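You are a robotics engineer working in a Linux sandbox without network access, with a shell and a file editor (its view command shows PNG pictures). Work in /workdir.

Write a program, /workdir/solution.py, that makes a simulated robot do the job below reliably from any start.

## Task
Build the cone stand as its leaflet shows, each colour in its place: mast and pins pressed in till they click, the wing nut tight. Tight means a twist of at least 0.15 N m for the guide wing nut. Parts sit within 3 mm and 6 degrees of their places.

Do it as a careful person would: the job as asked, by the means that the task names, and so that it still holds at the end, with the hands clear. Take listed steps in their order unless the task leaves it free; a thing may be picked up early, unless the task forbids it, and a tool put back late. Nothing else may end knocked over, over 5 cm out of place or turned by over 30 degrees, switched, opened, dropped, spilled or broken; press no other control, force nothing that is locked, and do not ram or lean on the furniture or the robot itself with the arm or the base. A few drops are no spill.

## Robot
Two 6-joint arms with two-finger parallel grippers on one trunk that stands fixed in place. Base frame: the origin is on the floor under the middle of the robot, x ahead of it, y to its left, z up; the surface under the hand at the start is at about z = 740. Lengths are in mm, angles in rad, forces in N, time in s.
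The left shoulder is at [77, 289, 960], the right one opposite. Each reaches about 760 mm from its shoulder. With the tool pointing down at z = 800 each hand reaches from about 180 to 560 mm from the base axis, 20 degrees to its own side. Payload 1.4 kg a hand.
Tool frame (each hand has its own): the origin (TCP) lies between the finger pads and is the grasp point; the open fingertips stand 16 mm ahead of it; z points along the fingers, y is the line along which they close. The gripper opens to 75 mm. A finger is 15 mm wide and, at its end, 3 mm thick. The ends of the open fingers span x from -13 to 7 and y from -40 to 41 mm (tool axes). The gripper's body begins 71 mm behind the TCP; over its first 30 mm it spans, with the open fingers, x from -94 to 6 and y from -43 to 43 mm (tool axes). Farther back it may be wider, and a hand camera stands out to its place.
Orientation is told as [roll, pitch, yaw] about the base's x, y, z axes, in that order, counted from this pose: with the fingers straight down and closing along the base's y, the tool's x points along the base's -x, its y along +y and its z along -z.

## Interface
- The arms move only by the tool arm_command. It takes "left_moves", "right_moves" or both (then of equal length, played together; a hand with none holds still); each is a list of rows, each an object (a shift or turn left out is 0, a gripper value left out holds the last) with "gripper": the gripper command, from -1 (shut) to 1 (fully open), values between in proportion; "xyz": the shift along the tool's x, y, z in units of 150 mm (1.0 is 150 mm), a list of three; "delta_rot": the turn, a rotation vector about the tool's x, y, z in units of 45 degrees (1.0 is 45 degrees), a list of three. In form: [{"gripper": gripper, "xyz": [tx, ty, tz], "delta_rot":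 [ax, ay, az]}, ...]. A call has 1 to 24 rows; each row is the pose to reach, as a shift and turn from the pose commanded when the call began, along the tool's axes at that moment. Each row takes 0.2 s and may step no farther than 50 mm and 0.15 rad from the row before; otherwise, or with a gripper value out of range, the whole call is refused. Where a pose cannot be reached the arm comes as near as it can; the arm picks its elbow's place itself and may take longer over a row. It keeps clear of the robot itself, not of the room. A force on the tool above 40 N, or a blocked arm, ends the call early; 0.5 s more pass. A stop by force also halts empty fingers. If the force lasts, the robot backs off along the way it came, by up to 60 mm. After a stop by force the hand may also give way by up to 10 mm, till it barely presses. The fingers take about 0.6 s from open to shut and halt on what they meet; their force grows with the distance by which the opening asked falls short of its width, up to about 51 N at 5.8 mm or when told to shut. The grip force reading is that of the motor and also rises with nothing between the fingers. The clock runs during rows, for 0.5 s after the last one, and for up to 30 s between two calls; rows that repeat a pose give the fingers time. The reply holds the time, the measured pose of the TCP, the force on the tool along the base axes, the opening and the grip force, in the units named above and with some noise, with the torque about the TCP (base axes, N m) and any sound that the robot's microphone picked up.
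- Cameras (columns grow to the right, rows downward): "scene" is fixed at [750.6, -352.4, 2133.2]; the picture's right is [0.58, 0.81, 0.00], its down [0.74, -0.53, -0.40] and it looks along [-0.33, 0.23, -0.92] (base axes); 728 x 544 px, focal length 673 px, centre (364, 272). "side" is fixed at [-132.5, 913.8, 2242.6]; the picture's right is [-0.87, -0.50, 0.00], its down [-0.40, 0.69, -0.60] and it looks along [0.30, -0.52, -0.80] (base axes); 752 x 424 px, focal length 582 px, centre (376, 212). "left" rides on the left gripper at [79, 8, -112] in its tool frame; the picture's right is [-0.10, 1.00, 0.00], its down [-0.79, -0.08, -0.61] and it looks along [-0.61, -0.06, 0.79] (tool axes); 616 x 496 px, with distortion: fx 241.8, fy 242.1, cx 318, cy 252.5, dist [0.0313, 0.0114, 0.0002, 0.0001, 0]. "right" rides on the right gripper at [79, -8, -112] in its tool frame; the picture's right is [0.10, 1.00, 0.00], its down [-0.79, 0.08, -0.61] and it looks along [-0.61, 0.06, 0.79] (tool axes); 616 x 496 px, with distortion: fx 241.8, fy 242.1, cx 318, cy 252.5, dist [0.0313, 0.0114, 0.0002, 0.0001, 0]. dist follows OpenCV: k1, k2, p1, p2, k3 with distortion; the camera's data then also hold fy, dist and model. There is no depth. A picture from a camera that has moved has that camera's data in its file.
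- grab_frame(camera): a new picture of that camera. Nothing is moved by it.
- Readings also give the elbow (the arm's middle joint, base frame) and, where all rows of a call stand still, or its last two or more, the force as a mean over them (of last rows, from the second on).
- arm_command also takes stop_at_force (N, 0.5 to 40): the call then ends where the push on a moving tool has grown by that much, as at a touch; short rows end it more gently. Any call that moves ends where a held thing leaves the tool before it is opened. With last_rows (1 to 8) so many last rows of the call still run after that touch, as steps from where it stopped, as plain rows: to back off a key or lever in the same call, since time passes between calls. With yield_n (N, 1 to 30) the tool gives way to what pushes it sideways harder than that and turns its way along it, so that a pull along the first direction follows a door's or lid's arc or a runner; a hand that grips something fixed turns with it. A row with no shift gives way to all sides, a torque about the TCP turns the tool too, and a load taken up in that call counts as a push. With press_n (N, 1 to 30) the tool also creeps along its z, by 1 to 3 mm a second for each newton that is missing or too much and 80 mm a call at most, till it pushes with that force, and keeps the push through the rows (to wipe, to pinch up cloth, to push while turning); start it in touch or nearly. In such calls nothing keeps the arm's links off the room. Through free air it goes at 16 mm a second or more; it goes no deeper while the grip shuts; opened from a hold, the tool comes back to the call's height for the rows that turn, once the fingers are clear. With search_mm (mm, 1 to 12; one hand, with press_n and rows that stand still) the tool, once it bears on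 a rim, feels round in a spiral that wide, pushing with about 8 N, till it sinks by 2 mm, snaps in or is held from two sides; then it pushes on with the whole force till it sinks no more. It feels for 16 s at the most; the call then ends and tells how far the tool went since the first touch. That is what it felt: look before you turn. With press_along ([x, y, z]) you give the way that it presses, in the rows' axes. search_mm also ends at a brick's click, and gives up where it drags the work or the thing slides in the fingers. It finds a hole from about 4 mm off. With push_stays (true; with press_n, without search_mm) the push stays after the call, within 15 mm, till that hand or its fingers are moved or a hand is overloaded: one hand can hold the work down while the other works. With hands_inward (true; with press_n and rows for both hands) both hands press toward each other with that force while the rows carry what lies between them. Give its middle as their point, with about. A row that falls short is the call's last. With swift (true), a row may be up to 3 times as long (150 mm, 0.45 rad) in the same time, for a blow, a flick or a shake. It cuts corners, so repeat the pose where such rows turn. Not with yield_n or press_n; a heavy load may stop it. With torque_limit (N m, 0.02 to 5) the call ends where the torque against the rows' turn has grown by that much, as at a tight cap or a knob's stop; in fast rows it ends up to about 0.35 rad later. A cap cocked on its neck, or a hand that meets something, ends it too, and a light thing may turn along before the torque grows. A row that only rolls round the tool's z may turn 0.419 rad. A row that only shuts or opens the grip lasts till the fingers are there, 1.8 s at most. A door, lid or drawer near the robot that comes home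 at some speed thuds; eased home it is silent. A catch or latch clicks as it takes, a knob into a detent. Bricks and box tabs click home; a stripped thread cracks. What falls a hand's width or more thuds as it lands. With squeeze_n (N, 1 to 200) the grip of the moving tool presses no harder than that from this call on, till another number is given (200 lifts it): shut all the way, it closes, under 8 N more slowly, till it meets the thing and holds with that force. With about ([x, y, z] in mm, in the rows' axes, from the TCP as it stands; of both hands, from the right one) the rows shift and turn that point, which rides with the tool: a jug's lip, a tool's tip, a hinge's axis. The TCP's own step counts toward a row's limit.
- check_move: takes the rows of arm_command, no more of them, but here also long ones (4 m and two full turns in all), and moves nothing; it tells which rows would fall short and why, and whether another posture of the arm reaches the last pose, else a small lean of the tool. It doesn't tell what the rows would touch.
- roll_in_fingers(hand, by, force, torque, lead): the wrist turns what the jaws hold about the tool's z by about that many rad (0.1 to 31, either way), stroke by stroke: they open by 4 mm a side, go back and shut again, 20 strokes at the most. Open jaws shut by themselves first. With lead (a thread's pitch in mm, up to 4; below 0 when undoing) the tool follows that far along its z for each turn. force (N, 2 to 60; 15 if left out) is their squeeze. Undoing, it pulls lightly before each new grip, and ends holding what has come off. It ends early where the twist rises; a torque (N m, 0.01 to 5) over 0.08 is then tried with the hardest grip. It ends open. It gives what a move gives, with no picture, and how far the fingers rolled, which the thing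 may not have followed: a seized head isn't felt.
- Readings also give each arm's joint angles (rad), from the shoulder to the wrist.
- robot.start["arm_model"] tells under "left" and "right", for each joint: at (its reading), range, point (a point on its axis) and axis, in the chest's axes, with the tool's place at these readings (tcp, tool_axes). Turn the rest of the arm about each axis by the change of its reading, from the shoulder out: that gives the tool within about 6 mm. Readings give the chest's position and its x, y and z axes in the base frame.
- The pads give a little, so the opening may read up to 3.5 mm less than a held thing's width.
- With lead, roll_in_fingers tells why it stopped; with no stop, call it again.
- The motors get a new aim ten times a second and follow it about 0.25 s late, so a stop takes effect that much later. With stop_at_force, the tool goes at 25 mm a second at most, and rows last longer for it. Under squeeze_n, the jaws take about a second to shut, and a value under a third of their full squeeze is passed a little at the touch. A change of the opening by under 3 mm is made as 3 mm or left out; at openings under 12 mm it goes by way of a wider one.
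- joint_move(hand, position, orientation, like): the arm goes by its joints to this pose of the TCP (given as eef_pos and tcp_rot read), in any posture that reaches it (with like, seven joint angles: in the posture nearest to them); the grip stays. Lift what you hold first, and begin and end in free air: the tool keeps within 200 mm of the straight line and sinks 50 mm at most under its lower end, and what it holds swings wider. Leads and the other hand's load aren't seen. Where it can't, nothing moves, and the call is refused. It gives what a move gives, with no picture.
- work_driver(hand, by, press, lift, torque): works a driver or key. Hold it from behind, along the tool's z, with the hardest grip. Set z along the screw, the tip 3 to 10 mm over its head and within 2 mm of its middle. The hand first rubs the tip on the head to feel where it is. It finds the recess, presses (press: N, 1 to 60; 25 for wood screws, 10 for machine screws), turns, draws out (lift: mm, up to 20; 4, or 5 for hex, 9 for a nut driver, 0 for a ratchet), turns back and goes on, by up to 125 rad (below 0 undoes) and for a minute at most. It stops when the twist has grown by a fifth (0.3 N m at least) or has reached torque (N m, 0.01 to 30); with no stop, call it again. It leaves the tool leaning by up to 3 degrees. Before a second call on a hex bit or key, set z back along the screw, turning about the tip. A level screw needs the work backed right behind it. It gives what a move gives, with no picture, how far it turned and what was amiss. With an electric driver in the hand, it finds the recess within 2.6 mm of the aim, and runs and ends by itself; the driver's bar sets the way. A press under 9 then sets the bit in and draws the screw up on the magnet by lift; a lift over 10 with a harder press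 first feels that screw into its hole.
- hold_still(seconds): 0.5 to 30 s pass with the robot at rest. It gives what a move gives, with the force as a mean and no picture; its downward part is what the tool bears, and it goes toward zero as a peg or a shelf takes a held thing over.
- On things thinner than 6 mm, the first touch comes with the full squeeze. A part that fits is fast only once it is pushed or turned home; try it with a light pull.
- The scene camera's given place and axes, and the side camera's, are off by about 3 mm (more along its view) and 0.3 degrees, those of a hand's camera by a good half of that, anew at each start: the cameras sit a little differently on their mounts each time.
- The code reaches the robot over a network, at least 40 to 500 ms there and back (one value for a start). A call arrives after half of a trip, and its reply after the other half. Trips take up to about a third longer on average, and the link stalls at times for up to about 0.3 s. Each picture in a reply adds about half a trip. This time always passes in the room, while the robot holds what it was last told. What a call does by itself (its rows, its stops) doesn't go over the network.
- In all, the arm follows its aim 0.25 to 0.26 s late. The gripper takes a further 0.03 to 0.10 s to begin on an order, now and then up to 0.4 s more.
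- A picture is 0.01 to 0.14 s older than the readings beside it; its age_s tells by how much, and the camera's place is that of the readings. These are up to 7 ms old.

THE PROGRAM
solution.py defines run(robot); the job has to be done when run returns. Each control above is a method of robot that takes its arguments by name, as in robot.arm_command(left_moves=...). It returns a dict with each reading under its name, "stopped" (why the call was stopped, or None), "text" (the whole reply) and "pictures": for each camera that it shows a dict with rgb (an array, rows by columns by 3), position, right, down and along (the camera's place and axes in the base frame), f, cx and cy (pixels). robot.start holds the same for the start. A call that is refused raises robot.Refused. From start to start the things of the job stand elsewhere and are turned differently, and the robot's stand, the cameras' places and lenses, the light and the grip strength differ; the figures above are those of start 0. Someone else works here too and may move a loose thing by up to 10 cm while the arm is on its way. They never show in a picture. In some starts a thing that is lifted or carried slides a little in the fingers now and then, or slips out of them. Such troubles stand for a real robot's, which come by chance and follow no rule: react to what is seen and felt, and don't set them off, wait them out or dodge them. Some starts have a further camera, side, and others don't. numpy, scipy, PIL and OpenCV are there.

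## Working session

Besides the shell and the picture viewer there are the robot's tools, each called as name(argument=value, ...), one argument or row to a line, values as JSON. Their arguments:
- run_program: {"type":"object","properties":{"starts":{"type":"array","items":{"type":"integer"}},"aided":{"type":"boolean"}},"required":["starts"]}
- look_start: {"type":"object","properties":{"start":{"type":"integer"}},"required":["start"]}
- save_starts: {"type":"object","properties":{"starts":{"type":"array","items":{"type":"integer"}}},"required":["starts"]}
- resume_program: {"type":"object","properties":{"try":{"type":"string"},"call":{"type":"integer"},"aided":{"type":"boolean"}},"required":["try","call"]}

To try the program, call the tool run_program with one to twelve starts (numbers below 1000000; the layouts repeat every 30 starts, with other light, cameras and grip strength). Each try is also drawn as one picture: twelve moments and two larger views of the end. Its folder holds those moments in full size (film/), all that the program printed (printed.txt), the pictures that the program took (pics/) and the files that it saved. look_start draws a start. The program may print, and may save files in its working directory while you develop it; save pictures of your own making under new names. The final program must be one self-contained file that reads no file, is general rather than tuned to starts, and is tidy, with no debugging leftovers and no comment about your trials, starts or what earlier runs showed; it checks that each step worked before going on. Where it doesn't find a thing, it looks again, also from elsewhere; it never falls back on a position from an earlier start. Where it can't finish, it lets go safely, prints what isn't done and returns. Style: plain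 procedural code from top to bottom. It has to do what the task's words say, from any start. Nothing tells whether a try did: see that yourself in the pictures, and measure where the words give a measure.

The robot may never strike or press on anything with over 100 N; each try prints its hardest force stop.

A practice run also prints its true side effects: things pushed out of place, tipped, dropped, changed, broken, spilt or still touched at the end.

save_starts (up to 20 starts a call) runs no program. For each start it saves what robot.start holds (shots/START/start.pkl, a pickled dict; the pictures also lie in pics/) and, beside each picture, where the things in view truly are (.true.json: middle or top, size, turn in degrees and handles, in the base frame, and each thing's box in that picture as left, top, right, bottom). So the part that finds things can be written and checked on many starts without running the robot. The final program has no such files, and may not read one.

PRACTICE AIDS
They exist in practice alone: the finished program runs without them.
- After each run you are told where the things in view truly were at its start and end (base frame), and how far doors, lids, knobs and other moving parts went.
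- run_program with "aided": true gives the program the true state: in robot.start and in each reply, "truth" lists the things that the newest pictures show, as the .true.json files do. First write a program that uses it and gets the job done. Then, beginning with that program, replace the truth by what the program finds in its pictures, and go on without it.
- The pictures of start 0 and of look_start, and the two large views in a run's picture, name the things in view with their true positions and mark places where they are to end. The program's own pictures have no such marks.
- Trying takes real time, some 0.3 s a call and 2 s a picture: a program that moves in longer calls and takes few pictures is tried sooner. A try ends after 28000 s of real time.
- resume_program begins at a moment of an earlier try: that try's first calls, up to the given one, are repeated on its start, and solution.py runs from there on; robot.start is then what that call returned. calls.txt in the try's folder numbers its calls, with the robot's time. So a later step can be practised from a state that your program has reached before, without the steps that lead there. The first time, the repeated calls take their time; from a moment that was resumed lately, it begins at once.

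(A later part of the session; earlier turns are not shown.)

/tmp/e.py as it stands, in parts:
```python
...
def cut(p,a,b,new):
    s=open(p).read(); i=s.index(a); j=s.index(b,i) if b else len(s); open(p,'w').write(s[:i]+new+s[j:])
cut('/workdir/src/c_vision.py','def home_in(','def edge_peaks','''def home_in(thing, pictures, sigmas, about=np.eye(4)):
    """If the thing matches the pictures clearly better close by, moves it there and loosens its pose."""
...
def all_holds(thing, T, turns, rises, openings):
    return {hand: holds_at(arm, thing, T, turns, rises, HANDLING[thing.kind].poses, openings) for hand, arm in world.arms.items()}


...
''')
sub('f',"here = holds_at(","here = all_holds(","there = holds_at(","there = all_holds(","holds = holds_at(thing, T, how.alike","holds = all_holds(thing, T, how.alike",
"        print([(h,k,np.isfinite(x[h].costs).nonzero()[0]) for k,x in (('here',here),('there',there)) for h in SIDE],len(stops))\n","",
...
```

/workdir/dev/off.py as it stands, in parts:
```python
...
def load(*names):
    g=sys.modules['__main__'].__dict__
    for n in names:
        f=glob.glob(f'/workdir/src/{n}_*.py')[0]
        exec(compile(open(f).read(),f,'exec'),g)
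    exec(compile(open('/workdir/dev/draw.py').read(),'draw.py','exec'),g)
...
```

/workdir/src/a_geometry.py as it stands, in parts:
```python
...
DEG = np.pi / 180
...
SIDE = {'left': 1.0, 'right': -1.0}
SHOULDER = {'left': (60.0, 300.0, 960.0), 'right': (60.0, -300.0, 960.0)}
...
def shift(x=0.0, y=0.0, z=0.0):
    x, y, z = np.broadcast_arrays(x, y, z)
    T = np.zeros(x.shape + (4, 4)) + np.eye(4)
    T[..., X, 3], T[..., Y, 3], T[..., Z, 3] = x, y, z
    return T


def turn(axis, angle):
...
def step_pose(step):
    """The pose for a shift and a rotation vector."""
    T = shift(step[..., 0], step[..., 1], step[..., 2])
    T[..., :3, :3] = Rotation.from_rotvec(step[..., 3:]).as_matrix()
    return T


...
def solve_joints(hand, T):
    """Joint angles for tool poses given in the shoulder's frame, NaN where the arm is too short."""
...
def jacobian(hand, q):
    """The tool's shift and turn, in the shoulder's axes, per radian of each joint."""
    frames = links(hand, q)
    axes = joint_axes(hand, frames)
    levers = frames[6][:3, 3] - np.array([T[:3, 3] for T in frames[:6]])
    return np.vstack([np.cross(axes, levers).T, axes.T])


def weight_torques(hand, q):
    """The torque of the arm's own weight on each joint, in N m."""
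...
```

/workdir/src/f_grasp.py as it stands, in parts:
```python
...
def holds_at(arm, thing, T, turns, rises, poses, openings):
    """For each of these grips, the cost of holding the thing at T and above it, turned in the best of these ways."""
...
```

```bash
cd /workdir; cat src/f_grasp.py src/g_job.py; cat dev/x4.py; cat dev/mk.py dev/w.py dev/sub.py
```

```text
# ---------------------------------------------------------------- ways to hold the parts

def grips(points, pitches, ahead, width, spare, yaws=(0,), best=20, cost=0.0):
    """Grips on points of the part that lie so far ahead of the TCP. Rows of (tool pose, width, opening, cost)."""
    return [(tool_pose(point, yaw * DEG, pitch * DEG) @ shift(-0.1 * ahead, 0, -ahead), width, width + 2 * spare,
             cost + abs(pitch - best) / 100 + 0.03 * i)
            for i, point in enumerate(points) for yaw in yaws for pitch in pitches]


def spins(count):
    return turn(Z, np.arange(count) * 2 * np.pi / count)


def handling(holds, alike, squeeze, lift, entry, picks=None, seats=None):
    """Alike are the turns that leave the part the same; picks and seats, if given, the ones that will do there.
    Lift frees the part from its peg, and entry is how far it slides into its place."""
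    poses, widths, openings, costs = map(np.array, zip(*holds))
    return Record(poses=poses, widths=widths, openings=openings, costs=costs, alike=alike, squeeze=squeeze, lift=lift,
                  entry=entry, picks=alike if picks is None else picks, seats=alike if seats is None else seats)


STEEP = range(-30, 66, 5)
ANY = range(-175, 181, 5)
FLIPPED = shift(z=14) @ UPSIDE_DOWN
SPOOL = handling(grips([(0, 0, 92)], range(-30, 76, 5), 2, 47, 12), spins(24), 20, 15, 65)
HANDLING = {
    'mast': handling(grips([(0, 0, z) for z in (95, 135, 80, 150, 115)], range(55, 96, 5), 7, 10, 9, best=70), spins(4), 200, 25, 35,
                     picks=np.vstack([spins(4) @ turn(Z, roll * DEG) for roll in (0, -8, 8, -16, 16)])),
    'collar': handling(grips([(0, 0, 9)], ANY, 10, 26, 8, best=45), np.vstack([spins(4), FLIPPED @ spins(4)]), 20, 15, 15),
    'pin': handling(grips([(0, 0, 42), (0, 0, 60)], range(-30, 91, 5), 3, 5.8, 10), spins(24), 200, 25, 12),
    'dish': handling(grips([(0, 0, 12.5)], STEEP, 11, 17.4, 9), spins(24), 30, 15, 58),
    'pad': handling(grips([(0, 0, 5.5)], STEEP, 12, 55.4, 6), spins(24), 8, 15, 55),
    'holder': handling(grips([(0, 0, 40)], range(-30, 121, 5), 5, 36, 10), spins(24), 25, 15, 42),
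    'gold': SPOOL, 'blue': SPOOL, 'white': SPOOL,
    'guide': handling(grips([(0, 0, 8)], STEEP, 9, 20, 8, yaws=(0, 180)), spins(1), 200, 25, 22),
    'washer': handling(grips([(0, 0, 2)], STEEP, 11, 18, 7), spins(24), 15, 15, 8),
    'nut': handling(grips([(0, 0, 11)], ANY, 11, 34.7, 7, best=60), spins(2), 30, 15, 5, seats=spins(24)),
}
REACH_IN = 40.0
LET_GO = 8.0


def holds_at(arm, thing, T, turns, rises, poses, openings):
    """For each of these grips, the cost of holding the thing at T and above it, turned in the best of these ways."""
    kept = thing.local, thing.parent
    thing.local, thing.parent = T, None
    tools = (T @ turns[:, None] @ poses).reshape(-1, 4, 4)
    way = np.stack([tools @ shift(z=-back) for back in (0, REACH_IN / 2, REACH_IN)] + [shift(z=z) @ tools for z in rises])
    openings, slopes = np.tile(openings, len(turns)), abs(tools[:, Z, Y])
    room = reach_room(arm, way).min(0)
    gaps = np.where((room > 0.02) & (slopes < 0.55), 40.0, -1.0)
    for i, tried in enumerate(way):
        for opening in np.unique(openings):
            left = (gaps > 0) & (openings == opening)
            if left.any():
                gaps[left] = np.minimum(gaps[left], hand_gaps(arm, tried[left], opening, (thing,) * (i > 2), other=False))
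    thing.local, thing.parent = kept
    costs = 0.04 / (abs(room) + 0.03) + 1.5 / (abs(gaps) + 2) + 0.2 * abs(joints_at(arm, tools)[:, 5]) + 2 * slopes
    costs = np.where(gaps > 0, costs, np.inf).reshape(len(turns), -1)
    return Record(costs=costs.min(0), turns=turns[costs.argmin(0)])


def all_holds(thing, T, turns, rises, openings):
    return {hand: holds_at(arm, thing, T, turns, rises, HANDLING[thing.kind].poses, openings) for hand, arm in world.arms.items()}


def best_hold(thing, here, there):
    """The cheapest hand and grip that will do at both places, or None."""
    choices = [(here[hand].costs + there[hand].costs + HANDLING[thing.kind].costs, hand) for hand in SIDE]
    costs, hand = min(choices, key=lambda choice: choice[0].min())
    i = costs.argmin()
    if np.isfinite(costs[i]):
        return Record(cost=costs[i], arm=world.arms[hand], grip=i, pick=here[hand].turns[i])
    return None


def resting_places(thing):
    """Free places on the table between the arms where the thing could be put down, the handiest first."""
    shape = thing.model
    x, y = np.meshgrid(np.arange(250, 620, 20), np.arange(-400, 401, 20))
    spots = np.c_[x.ravel(), y.ravel(), np.full(x.size, TABLE + 6)]
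    spots = spots[on_table(spots - (shape.radius, 0, 0))]
    room = np.min([gaps_to(other, spots[None], 0.0)[0] for other in known() if other.kind != 'table' and other is not thing], 0)
    handy = np.minimum(room - min(shape.radius, 45), 45) - 0.15 * np.linalg.norm(spots[:, :2] - (400, 0), axis=1)
    chosen = []
    for spot in spots[np.argsort(-handy)]:
        if len(chosen) < 8 and all(np.linalg.norm(spot - other) > 70 for other in chosen):
            chosen.append(spot)
    yaws = np.arange(0, 360, 45 if shape.repeats else 360) * DEG
    for spot in chosen:
        for rest in shape.rests[:2] if thing.kind in ('nut', 'collar') else shape.rests[:1]:
            for yaw in yaws[:len(yaws) // (shape.repeats or 1) if rest is UPRIGHT else None]:
                T = laid_down(thing, shift(*spot) @ turn(Z, yaw) @ rest @ shift(*-shape.middle))
                skin = apply(T, shape.skin)
                if ball_gaps(None, skin[None], 0.0, (thing, *known('table')), other=False)[0] > 12 and on_table(skin).all():
                    yield T


def plan_carry(thing, seat):
    """How to take the thing to its seat or, if no grip does that, to a place from which one does."""
    how = HANDLING[thing.kind]
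    here = holds_at(thing, pose(thing), how.picks, (how.lift,), how.openings)
    there = holds_at(thing, seat, how.seats, (how.entry / 2, how.entry + 12), how.widths + LET_GO)
    direct = best_hold(thing, here, there)
    if direct:
        return direct, seat
    stops, plans = [], []
    for T in resting_places(thing):
        holds = holds_at(thing, T, how.alike, (20,), how.openings)
        stops.append((T, holds, best_hold(thing, here, holds), best_hold(thing, holds, there)))
        if stops[-1][2] and stops[-1][3]:
            plans.append((stops[-1][2].cost + stops[-1][3].cost, stops[-1][2], T))
            if len(plans) > 3:
                break
    if not plans:
        plans = [(first.cost + last.cost, first, T) for T, holds, first, _ in stops if first
                 for _, others, _, last in stops if last and best_hold(thing, holds, others)]
    if not plans:
        print([(h,k,np.isfinite(x[h].costs).nonzero()[0]) for k,x in (('here',here),('there',there)) for h in SIDE],len(stops))
        raise Trouble(f'no way to take the {thing.kind} to its place')
    return min(plans, key=lambda plan: plan[0])[1:]


# ---------------------------------------------------------------- picking up

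def set_grip(arm, opening, rows=1, **options):
    return command(arm, np.tile(arm.q + arm.lead, (rows, 1)), opening, **options)


def grasp_pose(thing, hold):
    return pose(thing) @ hold.pick @ HANDLING[thing.kind].poses[hold.grip]


def check_load(arm, slack=1.0):
    """Looks where the thing sits in the fingers. Returns the picture."""
    thing = arm.load
    if arm.opening < 0.5 * arm.width - 0.5:
        raise Trouble(f'the {thing.kind} is not in the fingers')
    picture, = photograph(arm.hand)
    log('home', home_in(thing, [picture], slack * doubt((1, 0.3, 1), (0.7, 2, 1)), inverse(arm.nominal)))
    review([picture])
    log('in hand', show(thing.local @ inverse(arm.nominal)), sig(thing, arm.tool))
    return picture


def pick_up(thing, hold):
    arm, how = hold.arm, HANDLING[thing.kind]
    world.work = thing
    make_way(arm)
    arm.opening = opening = how.openings[hold.grip]
    travel(arm, joints_at(arm, grasp_pose(thing, hold) @ shift(z=-REACH_IN)), opening)
    for back in (18, 0, 0):
        before = grasp_pose(thing, hold)
        if thing not in review(photograph(arm.hand)):
            raise Trouble(f'the {thing.kind} is not where it was')
        log('moved', show(inverse(before) @ grasp_pose(thing, hold)), 'off', show(inverse(grasp_pose(thing, hold)) @ pose(arm.tool)), sig(thing, arm.tool))
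        if np.linalg.norm((inverse(grasp_pose(thing, hold)) @ pose(arm.tool))[:3, 3]) > 1.2:
            glide(arm, grasp_pose(thing, hold) @ shift(z=-back))
    log('off', show(inverse(grasp_pose(thing, hold)) @ pose(arm.tool)))
    set_grip(arm, 0, squeeze_n=how.squeeze)
    arm.load, arm.width, arm.nominal = thing, how.widths[hold.grip], inverse(how.poses[hold.grip])
    attach(thing, arm.tool, hold.pick)
    glide(arm, shift(z=how.lift) @ pose(arm.tool), 5)
    loosen(thing, doubt((0.4, 3, 0.4), (5, 1, 3)), inverse(arm.nominal))
    assume(thing, arm.tool, arm.nominal, doubt((50, 0.3, 50), (0.7, 90, 1)), inverse(arm.nominal))
    check_load(arm)


# ---------------------------------------------------------------- putting in place

def press(arm, force, rows=3, **options):
    """Pushes straight down."""
    here = pose(arm.tool)
    way = np.diff(links(arm.hand, readings_for(arm, joints_at(arm, np.array([here, shift(z=-10) @ here]))))[6][:, :3, 3], axis=0)[0]
    down = unit(way @ links(arm.hand, arm.q + arm.lead)[6][:3, :3])
    return set_grip(arm, None, rows, press_n=force, press_along=down.tolist(), **options)
def take(thing,seat):
    how=HANDLING[thing.kind]
    for i in range(3):
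        hold,T=plan_carry(thing,seat_pose(seat)); log('PLAN',thing.kind,hold.arm.hand,hold.grip,'%.1f'%hold.cost,show(grasp_pose(thing,hold)),'direct' if np.allclose(T,seat_pose(seat)) else 'REGRASP')
        try: pick_up(thing,hold); break
        except Trouble as e: log('TROUBLE',e)
    return hold.arm,turned_seat(hold.arm,seat,how.seats,(how.entry/2,how.entry+12))
def rel(name,seat,thing): log(name,'rel',show(inverse(seat_pose(seat))@pose(thing)))
def body(robot):
    for a in world.arms.values(): a.lead=np.clip(a.lead,-.4*DEG,.4*DEG)
    mast,=known('mast'); mast.local=mast.local@shift(z=13); loosen(mast,doubt((0,0,2),0))
    arm,seat=take(mast,Record(parent=world.base,local=shift(75,0,10)))
    hover(arm,seat,35); checkpoint('above')
    glide(arm,tool_over(arm,seat,25),4,touching=True); rel('in',seat,mast)
    if offset_from(seat,mast)[Z]>30: press(arm,12,search_mm=5); rel('search',seat,mast)
    else: glide(arm,tool_over(arm,seat,4),6,touching=True); rel('down',seat,mast)
    press(arm,28,rows=12); rel('press',seat,mast)
    robot.hold_still(seconds=0.5); note(DEV.last); rel('rest',seat,mast)
    let_go(arm,world.base); loosen(mast,doubt((1,1,2),1)); review(photograph(arm.hand)); rel('seen',seat,mast)
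    p=look_at(arm,apply(pose(mast),np.array([[0,0,200.]]))[0],200); review([p]); rel('seen',seat,mast); log(sig(mast,world.base))
    checkpoint('mast')
"""mk.py experiment.py [checkpoint.bin] -> solution.py"""
import sys,glob,base64,re
src=''.join(open(f).read() for f in sorted(glob.glob('/workdir/src/[a-z]_*.py')))
src=src.replace('\ndef run(robot)','\ndef real_run(robot)')
out=src+'\n\n'+open('/workdir/dev/draw.py').read()+open('/workdir/dev/w.py').read()+'\n'+open(sys.argv[1]).read()
saved=None
if len(sys.argv)>2: saved=(int(re.search(r'ck_(\d+)',sys.argv[2]).group(1)),base64.b64encode(open(sys.argv[2],'rb').read()).decode())
out+=f'\nSAVED={saved!r}\ndef run(robot): dev_main(robot, body, SAVED)\n'
open('/workdir/solution.py','w').write(out); compile(out,'s','exec')


# ================================================================ development wrapper
import pickle, io, zlib, base64, time, traceback, os
np.set_printoptions(precision=2, suppress=True, linewidth=200)
class _P(pickle.Pickler):
    def persistent_id(s, o):
        if o is Record: return 'Record'
        if o is world.robot: return 'robot'
        if isinstance(o, Record):
            for k, m in MODELS.items():
                if o is m: return 'M' + k
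    def reducer_override(s, o):
        return (Record, (), o.__dict__) if isinstance(o, Record) else NotImplemented
class _U(pickle.Unpickler):
    def persistent_load(s, i): return Record if i == 'Record' else s.robot if i == 'robot' else MODELS[i[1:]]
def dump_world():
    b = io.BytesIO(); _P(b).dump(world.__dict__); return zlib.compress(b.getvalue(), 1)
def load_world(data, robot):
    u = _U(io.BytesIO(zlib.decompress(data))); u.robot = robot; world.__dict__.clear(); world.__dict__.update(u.load())
DEV = Record(n=0, lines=[], tape=[], shots=True, truth=None, t0=time.process_time(), last=None, w0=time.time())
def log(*a): DEV.lines.append(f'[{DEV.n}] ' + ' '.join(str(x) for x in a))
def checkpoint(name=''):
    open(f'ck_{DEV.n:04d}.bin', 'wb').write(dump_world()); log('CHECKPOINT', name, 'cpu %.0f wall %.0f' % (time.process_time() - DEV.t0, time.time() - DEV.w0)); flush()
def flush():
    open('log.txt', 'w').write('\n'.join(DEV.lines) + '\n')
class Spy:
    def __init__(s, r): s.r, s.start, s.Refused = r, r.start, r.Refused
    def __getattr__(s, name):
        def call(**k):
            DEV.n += 1
            try: rep = getattr(s.r, name)(**k)
            except s.Refused as e:
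                log('REFUSED', name, e); DEV.tape.append((name, k, str(e))); raise
            DEV.truth = rep.get('truth', DEV.truth)
            DEV.tape.append((name, k, {a: ({c: {**p, 'rgb': cv2.imencode('.png', p['rgb'], [cv2.IMWRITE_PNG_COMPRESSION, 1])[1]} for c, p in v.items()} if a == 'pictures' else v) for a, v in rep.items()}))
            if name != 'grab_frame' and 'left_eef_pos' in rep:
                DEV.last = rep
                for h in SIDE:
                    if h + '_moves' in k or k.get('hand') == h:
                        extra = [l for l in rep['text'].split('\n') if not l.startswith(('left', 'right', 'chest', 't:'))]
                        log('   ', h[0], len(k.get(h + '_moves', ())), {a: (np.round(v, 2).tolist() if a != 'hand' else v) for a, v in k.items() if not a.endswith('_moves')} or '', 't', rep['t'], rep[h + '_eef_pos'], 'F', rep[h + '_ft_force'], 'M', rep[h + '_moment'], 'w', rep[h + '_width'], rep[h + '_finger_force'], *extra)
            return rep
        return call
_fit = fit
def fit(pictures, things=None):
    v = _fit(pictures, things)
    if DEV.shots:
        for p in pictures:
            cv2.imwrite(f'o{DEV.n:04d}_{p.name}.jpg', drawn(p, 1.5), [cv2.IMWRITE_JPEG_QUALITY, 85])
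    log('  fit', '+'.join(p.name for p in pictures), ' '.join(f'{t.kind[:4]}:{q:.2f}/{a:.0f}' for t, (q, a) in v.items() if t.kind != 'finger' and (q < 0.55 or things is not None or t is getattr(world, 'work', None))))
    return v
def dev_main(robot, body, saved=None):
    spy = Spy(robot)
    try:
        if saved:
            DEV.n = saved[0]; load_world(base64.b64decode(saved[1]), spy)
        body(spy)
    except Exception:
        tb = traceback.format_exc(); print(tb[-700:]); log(tb)
    try: checkpoint('end')
    except Exception: flush()
    pickle.dump((robot.start, saved, DEV.tape), open('tape.pkl', 'wb'))
def list_things():
    for t in world.things: log(t.kind, None if t.local is None else show(pose(t)), sig(t, world.base) if t.local is not None else '')
def sub(p,*pairs):
    p='/workdir/src/'+[f for f in __import__('os').listdir('/workdir/src') if f.startswith(p)][0] if len(p)==1 else p
    s=open(p).read()
    for a,b in zip(pairs[::2],pairs[1::2]):
        assert s.count(a)==1,(p,a,s.count(a)); s=s.replace(a,b)
    open(p,'w').write(s)
```

```bash
cd /workdir; git init -q . 2>/dev/null; printf 'runs/\nshots/\npics/\nstart0/\n__pycache__/\nsolution.py\n' > .gitignore; git add -A >/dev/null 2>&1; git -c user.name=me -c user.email=me@x commit -qm wip; python3 - <<'E'
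s=open('/tmp/e.py').read()
i=s.index("cut('/workdir/src/c_vision.py'"); j=s.index("sub('f',\"here = holds_at(\"")
s=s[:i]+s[j:]
s=s.replace('''sub('f',"here = holds_at(","here = all_holds(",''','''sub('f'," here = holds_at("," here = all_holds(",''')
open('/tmp/e2.py','w').write(s)
E
python3 /tmp/e2.py && python3 dev/mk.py dev/x4.py runs/016_start0/ck_0021.bin && echo OK; cat dev/rp.py; cat dev/draw.py
```

```text
OK
"""offline: load sources + wrapper; ck(path) restores a checkpoint; Tape replays a run"""
import sys,glob,os,pickle
g=sys.modules['__main__'].__dict__
for f in sorted(glob.glob('/workdir/src/[a-z]_*.py'))+['/workdir/dev/draw.py','/workdir/dev/w.py']:
    exec(compile(open(f).read(),f,'exec'),g)
exec('''
class Refused(Exception): pass
class Done(BaseException): pass
def untape(rep):
    if isinstance(rep,str): raise Refused(rep)
    return {**rep,'pictures':{c:{**p,'rgb':cv2.imdecode(p['rgb'],1)} for c,p in rep.get('pictures',{}).items()}}
class Tape:
    Refused=Refused
    def __init__(s,run,at=None):
        s.start,s.saved,s.tape=pickle.load(open(run+'/tape.pkl','rb')); s.first=s.saved[0] if s.saved else 0; s.i=0 if at is None else at-s.first
    def reply(s,n): return untape(s.tape[n-1-s.first][2])
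    def picture(s,n):
        (name,data),=s.reply(n)['pictures'].items(); return develop(name,data)
    def __getattr__(s,name):
        def call(**k):
            if s.i>=len(s.tape) or s.tape[s.i][0]!=name: print('tape ends/diverges at',s.i+s.first+1,name); raise Done
            s.i+=1; return untape(s.tape[s.i-1][2])
        return call
def ck(path):
    run=os.path.dirname(path); n=int(path[-8:-4]); t=Tape(run,n); DEV.n=n; load_world(open(path,'rb').read(),Spy(t)); os.makedirs('/tmp/rp',exist_ok=True); os.chdir('/tmp/rp'); return t
def out(): print('\\n'.join(l[:230] for l in DEV.lines)); DEV.lines.clear()
''',g)
def drawn(picture,scale=2,things=None,crop=None,labels=True):
    im=np.clip(picture.rgb[...,::-1],0,255).astype(np.uint8)
    im=cv2.resize(im,None,fx=scale,fy=scale,interpolation=cv2.INTER_CUBIC)
    picture.pose_now=picture.pose
    for sight in sights_of(picture,known() if things is None else things):
        px=project(picture,apply(sight.view,sight.samples[:,:3]))
        px=(px+0.5)*scale-0.5
        for p in px: cv2.circle(im,(int(p[0]*16),int(p[1]*16)),8 if scale<3 else 12,(0,255,255) if sight.thing.kind!='finger' else (255,0,255),-1,cv2.LINE_AA,4)
        if labels: cv2.putText(im,sight.thing.kind,(int(px[:,0].mean()),int(px[:,1].min())-3),0,0.4,(0,255,0),1)
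    for t in known('table','leaflet'):
        v=inverse(picture.pose)@pose(t); p=apply(v,t.model.edges[:,:3]); p=p[p[:,2]>30]
        for p in (project(picture,p)+0.5)*scale-0.5: cv2.circle(im,(int(p[0]),int(p[1])),1,(255,255,0),-1)
    return im
def rpy(T): return np.round(Rotation.from_matrix(T[:3,:3]).as_euler('xyz')/DEG,1)
def show(T): return f'{np.round(T[:3,3],1)} {rpy(T)}'
def sig(frame,rel=None):
    rows=sway(frame)
    if rel is not None: rows=rows-carry_over(inverse(pose(rel))@pose(frame))@sway(rel)
    s=np.sqrt(np.maximum(np.diag(rows@world.cov@rows.T),0)); return np.round(np.r_[s[:3],s[3:]/DEG],2)bash: git: command not found
```

resume_program(
  try="016_start0",
  call=21,
)

```text
start 0: the program ran to its end; ended at 128 s after 23 calls; force stops 1, the hardest at 99 N; side effects: cs base is still touched; cs mast is still touched; picture: runs/019_start0/film.png
truly, at the start (base frame, mm): stand base middle [431.0, -78.0, 762.0], turned -87.0 degrees; cone dish middle [235.0, 117.0, 748.0], turned 106.0 degrees; felt pad middle [313.0, -329.0, 760.0], turned 175.0 degrees; cone holder middle [568.0, -363.0, 765.0], turned -36.0 degrees; topstitch cone middle [370.0, 242.0, 798.0], turned -61.0 degrees; cone dish middle [352.0, 139.0, 748.0], turned -178.0 degrees; felt pad middle [307.0, -401.0, 760.0], turned 175.0 degrees; cone holder middle [205.0, -298.0, 773.0], turned -157.0 degrees; topstitch cone middle [570.0, 265.0, 798.0], turned -121.0 degrees; cone dish middle [471.0, 130.0, 748.0], turned 180.0 degrees; felt pad middle [300.0, -472.0, 760.0], turned 175.0 degrees; cone holder middle [201.0, -472.0, 773.0], turned 108.0 degrees; topstitch cone middle [231.0, 228.0, 798.0], turned 128.0 degrees; mast collar middle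 [264.0, -235.0, 747.0], turned -93.0 degrees; thread guide middle [289.0, -95.0, 758.0], turned -90.0 degrees; brass washer middle [227.0, -393.0, 758.0], turned 175.0 degrees
truly, at the end (base frame, mm): stand base middle [431.0, -78.0, 762.0], turned -87.0 degrees; cone dish middle [235.0, 117.0, 748.0], turned 106.0 degrees; felt pad middle [313.0, -329.0, 760.0], turned 175.0 degrees; cone holder middle [568.0, -363.0, 765.0], turned -36.0 degrees; topstitch cone middle [370.0, 242.0, 798.0], turned -61.0 degrees; cone dish middle [352.0, 139.0, 748.0], turned -178.0 degrees; felt pad middle [307.0, -401.0, 760.0], turned 175.0 degrees; cone holder middle [205.0, -298.0, 773.0], turned -157.0 degrees; topstitch cone middle [570.0, 265.0, 798.0], turned -121.0 degrees; cone dish middle [471.0, 130.0, 748.0], turned 180.0 degrees; felt pad middle [300.0, -472.0, 760.0], turned 175.0 degrees; cone holder middle [201.0, -472.0, 773.0], turned 108.0 degrees; topstitch cone middle [231.0, 228.0, 798.0], turned 128.0 degrees; mast collar middle [264.0, -235.0, 747.0], turned -93.0 degrees; thread guide middle [289.0, -95.0, 758.0], turned -90.0 degrees; brass washer middle [227.0, -393.0, 758.0], turned 175.0 degrees
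Traceback (most recent call last):
  File "solution.py", line 1768, in dev_main
    body(spy)
    ~~~~^^^^^
  File "solution.py", line 1795, in body
    let_go(arm,world.base); loosen(mast,doubt((1,1,2),1)); review(photograph(arm.hand)); rel('seen',seat,mast)
    ~~~~~~^^^^^^^^^^^^^^^^
  File "solution.py", line 1688, in let_go
    glide(arm, pose(arm.tool) @ shift(z=-REACH_IN), 7)
    ~~~~~^^^^^^^^^^^^^^^^^^^^^^^^^^^^^^^^^^^^^^^^^^^^^
  File "solution.py", line 1297, in glide
    raise Trouble(f'the {arm.hand} arm cannot reach')
<run_path>.Trouble: the left arm cannot reach
```

```bash
cd /workdir; cut -c1-260 runs/019_start0/log.txt; ls runs/019_start0
```

```text
[21] PLAN mast left 25 1.4 [ 205.9 -110.3  764.3] [-171.9    0.2   89.4] direct
[22]     r 12  t 86.5 [312.0, -394.4, 1143.1] F [0.9, 1.7, -3.8] M [-0.03, -0.08, -0.03] w 74.9 0.0
[23]     l 13  t 89.9 [408.2, 117.1, 1007.5] F [-6.4, 3.7, -4.0] M [0.04, -0.03, 0.02] w 28.6 0.0
[24]     l 12  t 93.0 [215.8, -103.1, 813.5] F [-3.3, 6.7, 0.5] M [0.0, -0.01, 0.02] w 28.6 0.1
[25]   fit left mast:0.83/146
[25] follow 1
[25] moved [-0.5  0.8 -0. ] [-0.   0.   0.1] [0.47 0.67 0.99 0.18 0.17 0.22]
[26]     l 4  t 95.2 [215.1, -108.3, 786.8] F [1.1, -1.0, 2.0] M [0.04, -0.03, -0.03] w 28.6 0.0
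[27]   fit left rack:0.54/294 mast:0.83/155
[27] follow 1
[27] moved [-0.3  0.8 -0. ] [0.  0.1 0.1] [0.45 0.62 0.77 0.18 0.16 0.21]
[28]     l 3  t 97.2 [210.8, -106.7, 775.2] F [1.9, -1.5, 2.1] M [0.03, -0.04, -0.07] w 28.6 0.1
[28]       off [ 1.44 -0.18  2.4 ]
[29]     l 2  t 98.3 [209.9, -107.3, 772.4] F [0.9, -0.2, 1.2] M [0.06, -0.02, -0.03] w 28.6 0.0
[29]       off [ 0.4  -0.81 -0.38]
[29] off [-0.8  0.5  0.3] [-0.2 -0.2  0. ]
[30]     l 1 {'squeeze_n': 200} t 99.4 [208.5, -105.5, 770.3] F [-2.9, 5.8, 0.9] M [0.05, -0.04, -0.04] w 9.6 51.3
[31]     l 7  t 101.5 [208.3, -101.4, 791.2] F [0.1, 0.9, -3.0] M [-0.02, -0.06, 0.0] w 9.6 50.5
[32]   home mast 0.57 gain 0.13 [-2.42 -0.2   2.71  0.09  3.15  0.4 ]
[32]   fit left mast:0.81/74
[32] in hand [-3.4 -0.  -1.7] [0.1 1.7 0.3] [2.53 0.7  1.8  0.27 0.81 0.91]
[33]     l 15  t 106.7 [263.2, -163.9, 939.1] F [1.1, -2.8, 2.0] M [0.09, 0.06, -0.05] w 9.6 51.3
[34]     l 15  t 110.5 [478.2, -73.7, 928.6] F [-0.6, 0.2, 1.9] M [0.1, 0.07, -0.04] w 9.6 50.8
[35]   home mast 0.38 gain 0.17 [ 0.51  0.03  2.06  0.24  1.46 -0.48]
[35]   fit left mast:0.79/73
[35] in hand [-3.1 -0.3 -1.9] [0.4 1.8 0.5] [2.65 0.69 2.33 0.27 0.89 1.08]
[35] rel [-1.   2.5 51.2] [ 0.8  0.7 -0.1] [3.05 1.64 2.91 0.39 0.91 1.11]
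[35]       off [-1.16  2.43 10.14]
[36]     l 4  t 112.7 [476.6, -75.3, 919.5] F [-0.4, 0.3, 0.5] M [0.04, 0.04, -0.03] w 9.6 51.5
[36]       off [0.43 1.47 1.23]
[37]     l 2  t 113.9 [476.5, -76.0, 918.4] F [-0.5, 1.9, 0.2] M [0.01, -0.05, -0.06] w 9.6 51.3
[37]       off [ 0.41 -0.81  0.17]
[38]   home mast 0.37 gain 0.07 [ 5.4  -0.02  2.75  0.18  1.91 -0.42]
[38]   fit left mast:0.82/68
[38] in hand [-3.4 -0.4 -1.8] [0.4 1.7 0.6] [2.13 0.57 2.15 0.22 0.77 1.07]
[38] rel [ 0.5 -0.8 41.6] [-0.4 -0.   0.1] [2.62 1.63 2.84 0.36 0.79 1.11]
[38]       off [ 0.55 -0.79  2.57]
[39]     l 2  t 115.7 [476.3, -76.3, 916.2] F [0.1, -0.7, -0.5] M [-0.01, -0.01, 0.05] w 9.6 50.7
[39]       off [ 0.4  -0.44  0.37]
[39] CHECKPOINT above cpu 3 wall 64
[40]     l 5  t 117.4 [474.9, -76.9, 910.0] F [-1.9, 2.2, 3.0] M [0.16, 0.29, -0.02] w 9.6 51.2
[40] in rel [-0.2 -0.4 33.2] [-0.1 -0.4 -0.1]
[41]     l 3 {'press_n': 12, 'press_along': [1.0, -0.02, -0.01], 'search_mm': 5} t 122.8 [477.2, -76.8, 880.9] F [0.4, -0.5, -0.1] M [-0.03, -0.06, 0.02] w 9.6 51.4 the left tool went since the first touch: [2.1, 1.1, -10.6] stopped in row 3 (left hand): it sa
[41] search rel [ 8.3 -2.   5.2] [-1.  -3.1  0.2]
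[42]     l 12 {'press_n': 28, 'press_along': [1.0, 0.01, -0.06]} t 125.9 [482.6, -80.4, 877.9] F [-11.0, 12.8, 24.3] M [1.7, 0.37, -0.58] w 10.1 50.9
[42] press rel [23.  -7.5  3.7] [-2.8 -7.2  3.2]
[43] rest rel [23.1 -8.2  4. ] [-2.9 -7.2  3.2]
[44]     l 1  t 128.1 [483.2, -84.2, 872.1] F [-0.4, -1.0, 1.7] M [0.02, 0.5, 0.1] w 18.2 0.1 stops so far: 1, the hardest at 99 N stopped in row 1 (left hand): the force on the tool passed its limit at 99 N (the readings are from after the stop); the commande
[44] Traceback (most recent call last):
  File "solution.py", line 1768, in dev_main
    body(spy)
    ~~~~^^^^^
  File "solution.py", line 1795, in body
    let_go(arm,world.base); loosen(mast,doubt((1,1,2),1)); review(photograph(arm.hand)); rel('seen',seat,mast)
    ~~~~~~^^^^^^^^^^^^^^^^
  File "solution.py", line 1688, in let_go
    glide(arm, pose(arm.tool) @ shift(z=-REACH_IN), 7)
    ~~~~~^^^^^^^^^^^^^^^^^^^^^^^^^^^^^^^^^^^^^^^^^^^^^
  File "solution.py", line 1297, in glide
    raise Trouble(f'the {arm.hand} arm cannot reach')
<run_path>.Trouble: the left arm cannot reach

[44] CHECKPOINT end cpu 3 wall 95
calls.txt
ck_0039.bin
ck_0044.bin
film
film.png
log.txt
o0025_left.jpg
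o0027_left.jpg
o0032_left.jpg
o0035_left.jpg
o0038_left.jpg
pics
printed.txt
solution.py
tape.pkl
```

View /workdir/runs/019_start0/film.png

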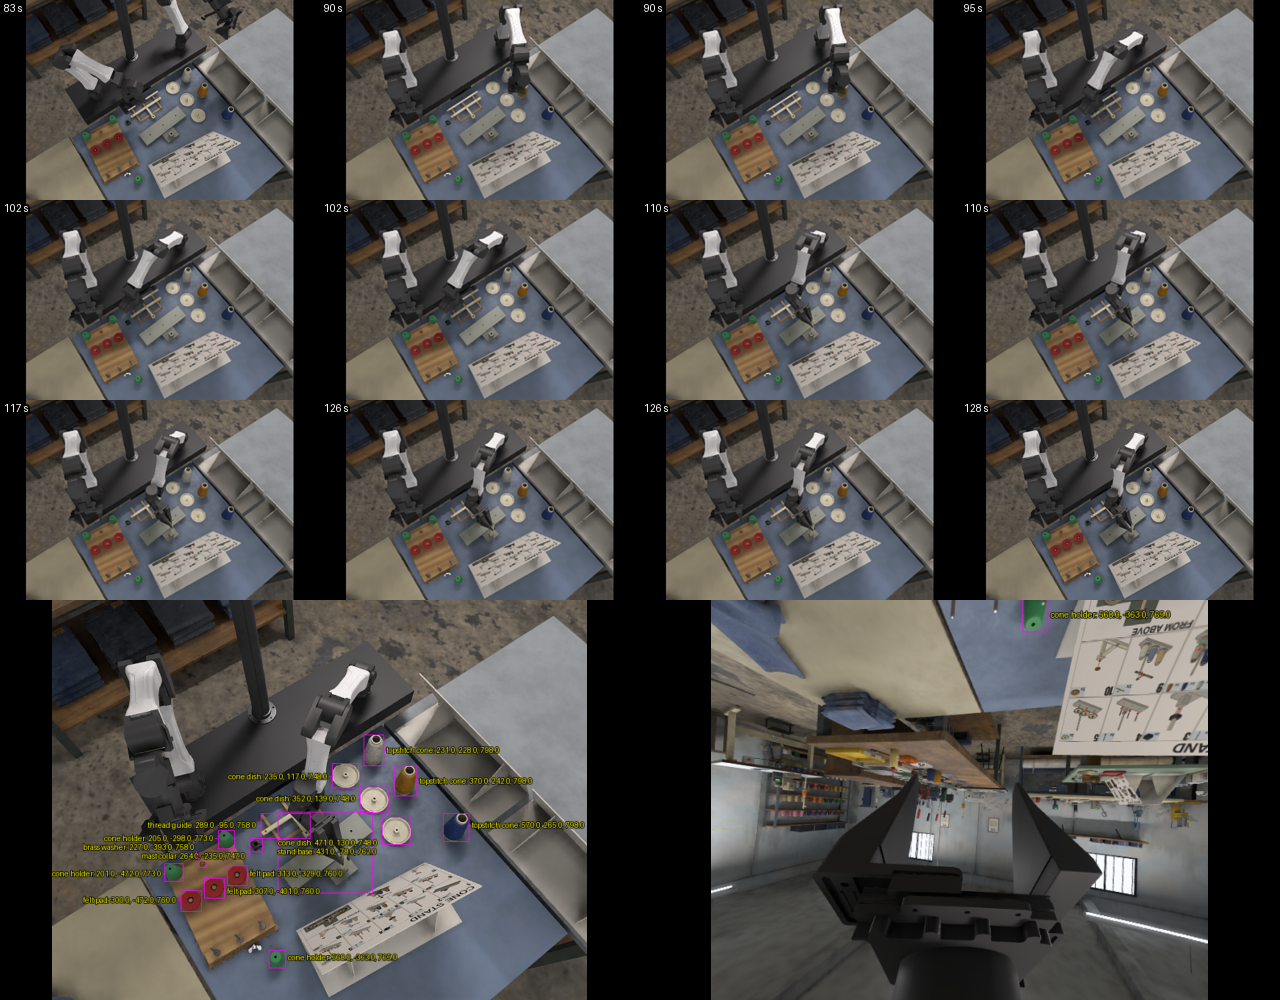

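```bash
cd /workdir; sed -n '/^\[41\]/,/^\[44\] Trace/p' runs/019_start0/log.txt; ls runs/019_start0/film runs/019_start0/pics; cat runs/019_start0/calls.txt | tail -25 | cut -c1-200
```

```text
[41]     l 3 {'press_n': 12, 'press_along': [1.0, -0.02, -0.01], 'search_mm': 5} t 122.8 [477.2, -76.8, 880.9] F [0.4, -0.5, -0.1] M [-0.03, -0.06, 0.02] w 9.6 51.4 the left tool went since the first touch: [2.1, 1.1, -10.6] stopped in row 3 (left hand): it sank and bears again, or is held from two sides; the commanded pose is now the measured one
[41] search rel [ 8.3 -2.   5.2] [-1.  -3.1  0.2]
[42]     l 12 {'press_n': 28, 'press_along': [1.0, 0.01, -0.06]} t 125.9 [482.6, -80.4, 877.9] F [-11.0, 12.8, 24.3] M [1.7, 0.37, -0.58] w 10.1 50.9
[42] press rel [23.  -7.5  3.7] [-2.8 -7.2  3.2]
[43] rest rel [23.1 -8.2  4. ] [-2.9 -7.2  3.2]
[44]     l 1  t 128.1 [483.2, -84.2, 872.1] F [-0.4, -1.0, 1.7] M [0.02, 0.5, 0.1] w 18.2 0.1 stops so far: 1, the hardest at 99 N stopped in row 1 (left hand): the force on the tool passed its limit at 99 N (the readings are from after the stop); the commanded pose is now the measured one
[44] Traceback (most recent call last):
runs/019_start0/film:
00_83s.png
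01_90s.png
02_90s.png
03_95s.png
04_102s.png
05_102s.png
06_110s.png
07_110s.png
08_117s.png
09_126s.png
10_126s.png
11_128s.png

runs/019_start0/pics:
033_right.json
033_right.png
038_left.json
038_left.png
041_left.json
041_left.png
047_left.json
047_left.png
051_left.json
051_left.png
054_left.json
054_left.png
20 82.8 s arm_command
21 83.0 s grab_frame
22 86.5 s arm_command
23 89.9 s arm_command
24 93.0 s arm_command
25 93.2 s grab_frame
26 95.2 s arm_command
27 95.5 s grab_frame
28 97.2 s arm_command
29 98.3 s arm_command
30 99.4 s arm_command
31 101.5 s arm_command
32 101.7 s grab_frame
33 106.7 s arm_command
34 110.5 s arm_command
35 110.7 s grab_frame
36 112.7 s arm_command
37 113.9 s arm_command
38 114.1 s grab_frame
39 115.7 s arm_command
40 117.4 s arm_command
41 122.8 s arm_command
42 125.9 s arm_command
43 127.2 s hold_still
44 128.1 s arm_command
```

View /workdir/runs/019_start0/o0038_left.jpg

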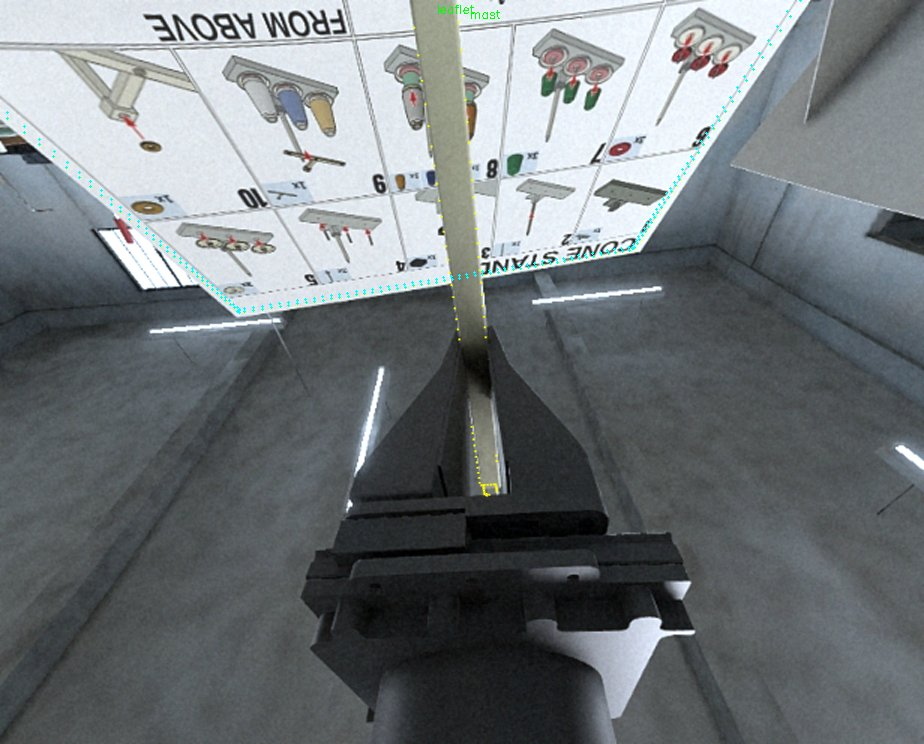

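```bash
cd /workdir; cp -r src /tmp/src_bak1; cat > dev/k1.py <<'E'
import rp,glob
np.set_printoptions(precision=2,suppress=True,linewidth=200)
def qof(rep,hand):
    T=shift(*np.subtract(rep[hand+'_eef_pos'],SHOULDER[hand])); T[:3,:3]=Rotation.from_euler('xyz',rep[hand+'_tcp_rot']).as_matrix()@turn(Y,np.pi)[:3,:3]
    return solve_joints(hand,T),T
rows=[]
for run in sorted(glob.glob('runs/0*/tape.pkl')):
    try: start,saved,tape=pickle.load(open(run,'rb'))
    except Exception as e: continue
    if saved: continue
    cmd={h:qof(start,h)[1] for h in SIDE}
    n=0
    for name,k,rep in tape:
        if isinstance(rep,str) or name!='arm_command': continue
        for h in SIDE:
            if h+'_moves' not in k: continue
            r=k[h+'_moves'][-1]
            cmd[h]=cmd[h]@step_pose(np.r_[np.array(r.get('xyz',[0,0,0]))*150,np.array(r.get('delta_rot',[0,0,0]))*np.pi/4])
            q,T=qof(rep,h)
            if rep['stopped']: cmd[h]=T; continue
            qc=solve_joints(h,cmd[h]); J=jacobian(h,q); w=np.r_[np.array(rep[h+'_ft_force'])/1000,rep[h+'_moment']]
            rows.append(np.r_[qc-q,-J.T@w,weight_torques(h,q)]); n+=1
    print(run,n)
R=np.array(rows); R=R[np.isfinite(R).all(1)]; np.save('/tmp/k1.npy',R)
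for j in range(6):
    A=np.c_[R[:,j],np.ones(len(R)),R[:,12+j]]; ok=abs(R[:,j])<0.03
    c=np.linalg.lstsq(A[ok],R[ok,6+j],rcond=None)[0]; print(j,c,'res',np.std(A[ok]@c-R[ok,6+j]).round(2),'lead sd deg',(np.std(R[ok,j])/DEG).round(2),'tau sd',np.std(R[ok,6+j]).round(2),ok.sum())
E
OMP_NUM_THREADS=1 PYTHONPATH=dev python3 dev/k1.py
```

```text
  File "/workdir/dev/k1.py", line 1, in <module>
    import rp,glob
  File "/workdir/dev/rp.py", line 5, in <module>
    exec(compile(open(f).read(),f,'exec'),g)
    ~~~~^^^^^^^^^^^^^^^^^^^^^^^^^^^^^^^^^^^^
  File "/workdir/src/a_geometry.py", line 6, in <module>
    import cv2
ModuleNotFoundError: No module named 'cv2'
```

```bash
cd /workdir; echo $PYTHONPATH; OMP_NUM_THREADS=1 python3 dev/k1.py
```

```text
runs/013_start0/tape.pkl 11
runs/014_start0/tape.pkl 12
runs/015_start0/tape.pkl 61
runs/016_start0/tape.pkl 27
0 [29.66 -0.05  0.  ] res 0.39 lead sd deg 0.41 tau sd 0.44 110
1 [-9.66 -0.17  0.01] res 0.57 lead sd deg 0.65 tau sd 0.58 109
2 [63.55  0.1  -0.04] res 0.91 lead sd deg 0.66 tau sd 1.17 107
3 [-23.78  -0.17  -0.08] res 0.74 lead sd deg 0.62 tau sd 0.78 108
4 [-1.73  0.04  0.04] res 0.2 lead sd deg 0.54 tau sd 0.2 110
5 [  5.92  -0.02 -10.08] res 0.13 lead sd deg 0.46 tau sd 0.14 110
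```

```bash
cd /workdir; cat > /tmp/k2.py <<'E'
import numpy as np
np.set_printoptions(precision=2,suppress=True,linewidth=200)
R=np.load('/tmp/k1.npy'); D=np.diff(R,axis=0); D=D[(abs(D[:,12:]).max(1)<0.6)&(abs(D[:,:6]).max(1)<0.03)]
print(len(D))
for j in range(6):
    c=np.linalg.lstsq(D[:,:6],D[:,6+j],rcond=None)[0]; print(j,c,np.std(D[:,:6]@c-D[:,6+j]).round(2),np.std(D[:,6+j]).round(2))
print(np.c_[R[30:60,:6]*180/np.pi,R[30:60,6:12]])
E
python3 /tmp/k2.py
```

```text
24
0 [-22.94  12.77   6.19  14.14  33.92 -33.57] 0.24 0.39
1 [-43.23  26.25  32.53  17.22  43.79 -27.1 ] 0.58 0.74
2 [-68.91   2.96  48.77  20.31  82.24 -30.84] 1.02 1.3
3 [-23.94 -10.11  26.5   14.07  33.99  -6.22] 0.56 0.74
4 [  5.62  -2.27   2.98   0.82 -10.43   9.35] 0.14 0.17
5 [-1.27  8.61  4.49  2.04  1.33 -2.28] 0.05 0.07
[[-0.58  0.7   0.6  -0.89 -0.82 -0.31 -0.1   0.6   0.66  0.2   0.06 -0.12]
 [ 0.47  0.93 -0.87 -1.03  0.77  0.54  0.56 -0.31 -1.32 -0.81 -0.19  0.12]
 [-0.17  0.64 -0.73  0.1  -0.54  0.5  -0.3  -0.77 -1.62 -0.92  0.07  0.04]
 [-0.33  0.09 -0.06  0.01 -0.71  0.55 -0.17  0.09 -0.27 -0.29  0.05  0.03]
 [ 0.89 -0.53 -0.35  0.04 -0.06  0.02  0.07 -0.56 -0.72 -0.18 -0.07 -0.03]
 [-0.16  0.7  -0.68  0.09  0.32  0.58 -0.11 -0.26 -0.59 -0.41  0.09 -0.03]
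 [-0.36 -0.21  0.35  0.08 -0.49 -0.57 -0.18 -0.11 -0.23 -0.1   0.08 -0.08]
 [-0.07  0.44 -0.33 -0.99  0.15 -0.04  0.28 -0.76 -1.77 -1.29 -0.03  0.01]
 [-0.28  1.1  -1.05 -0.47 -0.56 -0.56  0.08 -0.99 -1.87 -1.39 -0.04 -0.06]
 [ 0.12  0.89 -0.02 -0.14 -0.67 -0.52  0.09  0.92  0.82  0.31 -0.06 -0.01]
 [-0.25  1.69 -2.92  1.61  0.47 -0.27 -0.61 -0.86 -1.74 -1.55  0.31 -0.17]
 [ 0.11 -0.62  0.25  0.17 -0.44 -0.37  0.65  0.78  1.77  1.53 -0.27  0.2 ]
 [-0.27 -0.05 -0.02  0.15  0.33 -0.31 -0.49  0.48  1.43  0.97  0.06  0.14]
 [ 0.72  0.34  1.   -0.97 -0.12  0.71  0.02  0.65  0.73  0.29 -0.03  0.06]
 [-0.56 -0.24  0.35 -0.11 -0.88 -0.73  0.04  0.19  1.2   0.85  0.02  0.07]
 [ 0.18  0.36 -0.58  0.42  0.52  0.47  0.36 -0.45 -1.2  -0.73 -0.18  0.17]
 [ 0.4  -0.62  0.37 -0.2   0.97  0.51 -0.02  0.55  1.49  0.86  0.   -0.03]
 [ 0.27 -0.64  0.3   0.19  0.48  0.48  0.19  0.2   0.89  0.64 -0.12 -0.05]
 [-0.7  -0.63 -0.2  -0.26  0.29 -1.06  0.01 -0.54 -0.66 -0.07  0.17 -0.09]
 [ 0.1   0.76 -1.02  0.77 -0.78  0.19  0.32 -0.64 -1.79 -1.34 -0.11  0.22]
 [ 0.15  1.04 -1.61  0.76 -0.5  -0.33  0.34 -1.09 -1.98 -1.51 -0.17  0.06]
 [-0.19 -0.93  0.76 -0.3   0.54  0.55 -0.28  0.41  1.41  1.02  0.14 -0.14]
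 [-0.3  -0.52  0.98 -1.13  0.58 -0.49 -0.34  0.61  1.53  0.88  0.16 -0.19]
 [-0.2  -0.52  0.63 -0.08  0.66 -0.15  0.27  0.05  0.17  0.13 -0.16 -0.  ]
 [ 0.21 -0.05 -1.03 -0.37 -0.04 -0.18 -0.33 -0.63 -0.95 -0.38  0.23 -0.05]
 [-1.21 -0.58  0.17  0.07 -1.35 -0.59 -0.4  -0.76 -1.22 -0.53  0.26 -0.17]
 [-0.77  0.42  0.18 -0.95 -0.55 -0.51 -0.49 -0.26 -0.89 -0.66  0.3  -0.09]
 [ 0.35  0.4   0.35 -0.31 -0.3  -0.27  0.12  0.22  0.15 -0.16 -0.11 -0.04]
 [ 0.38  0.61 -0.51 -0.9  -0.69  0.51  0.35 -0.23 -1.18 -0.88 -0.24 -0.01]
 [-0.23  1.14 -1.32  0.58 -0.32 -0.44 -0.72 -0.45 -1.8  -1.23  0.24 -0.22]]
```

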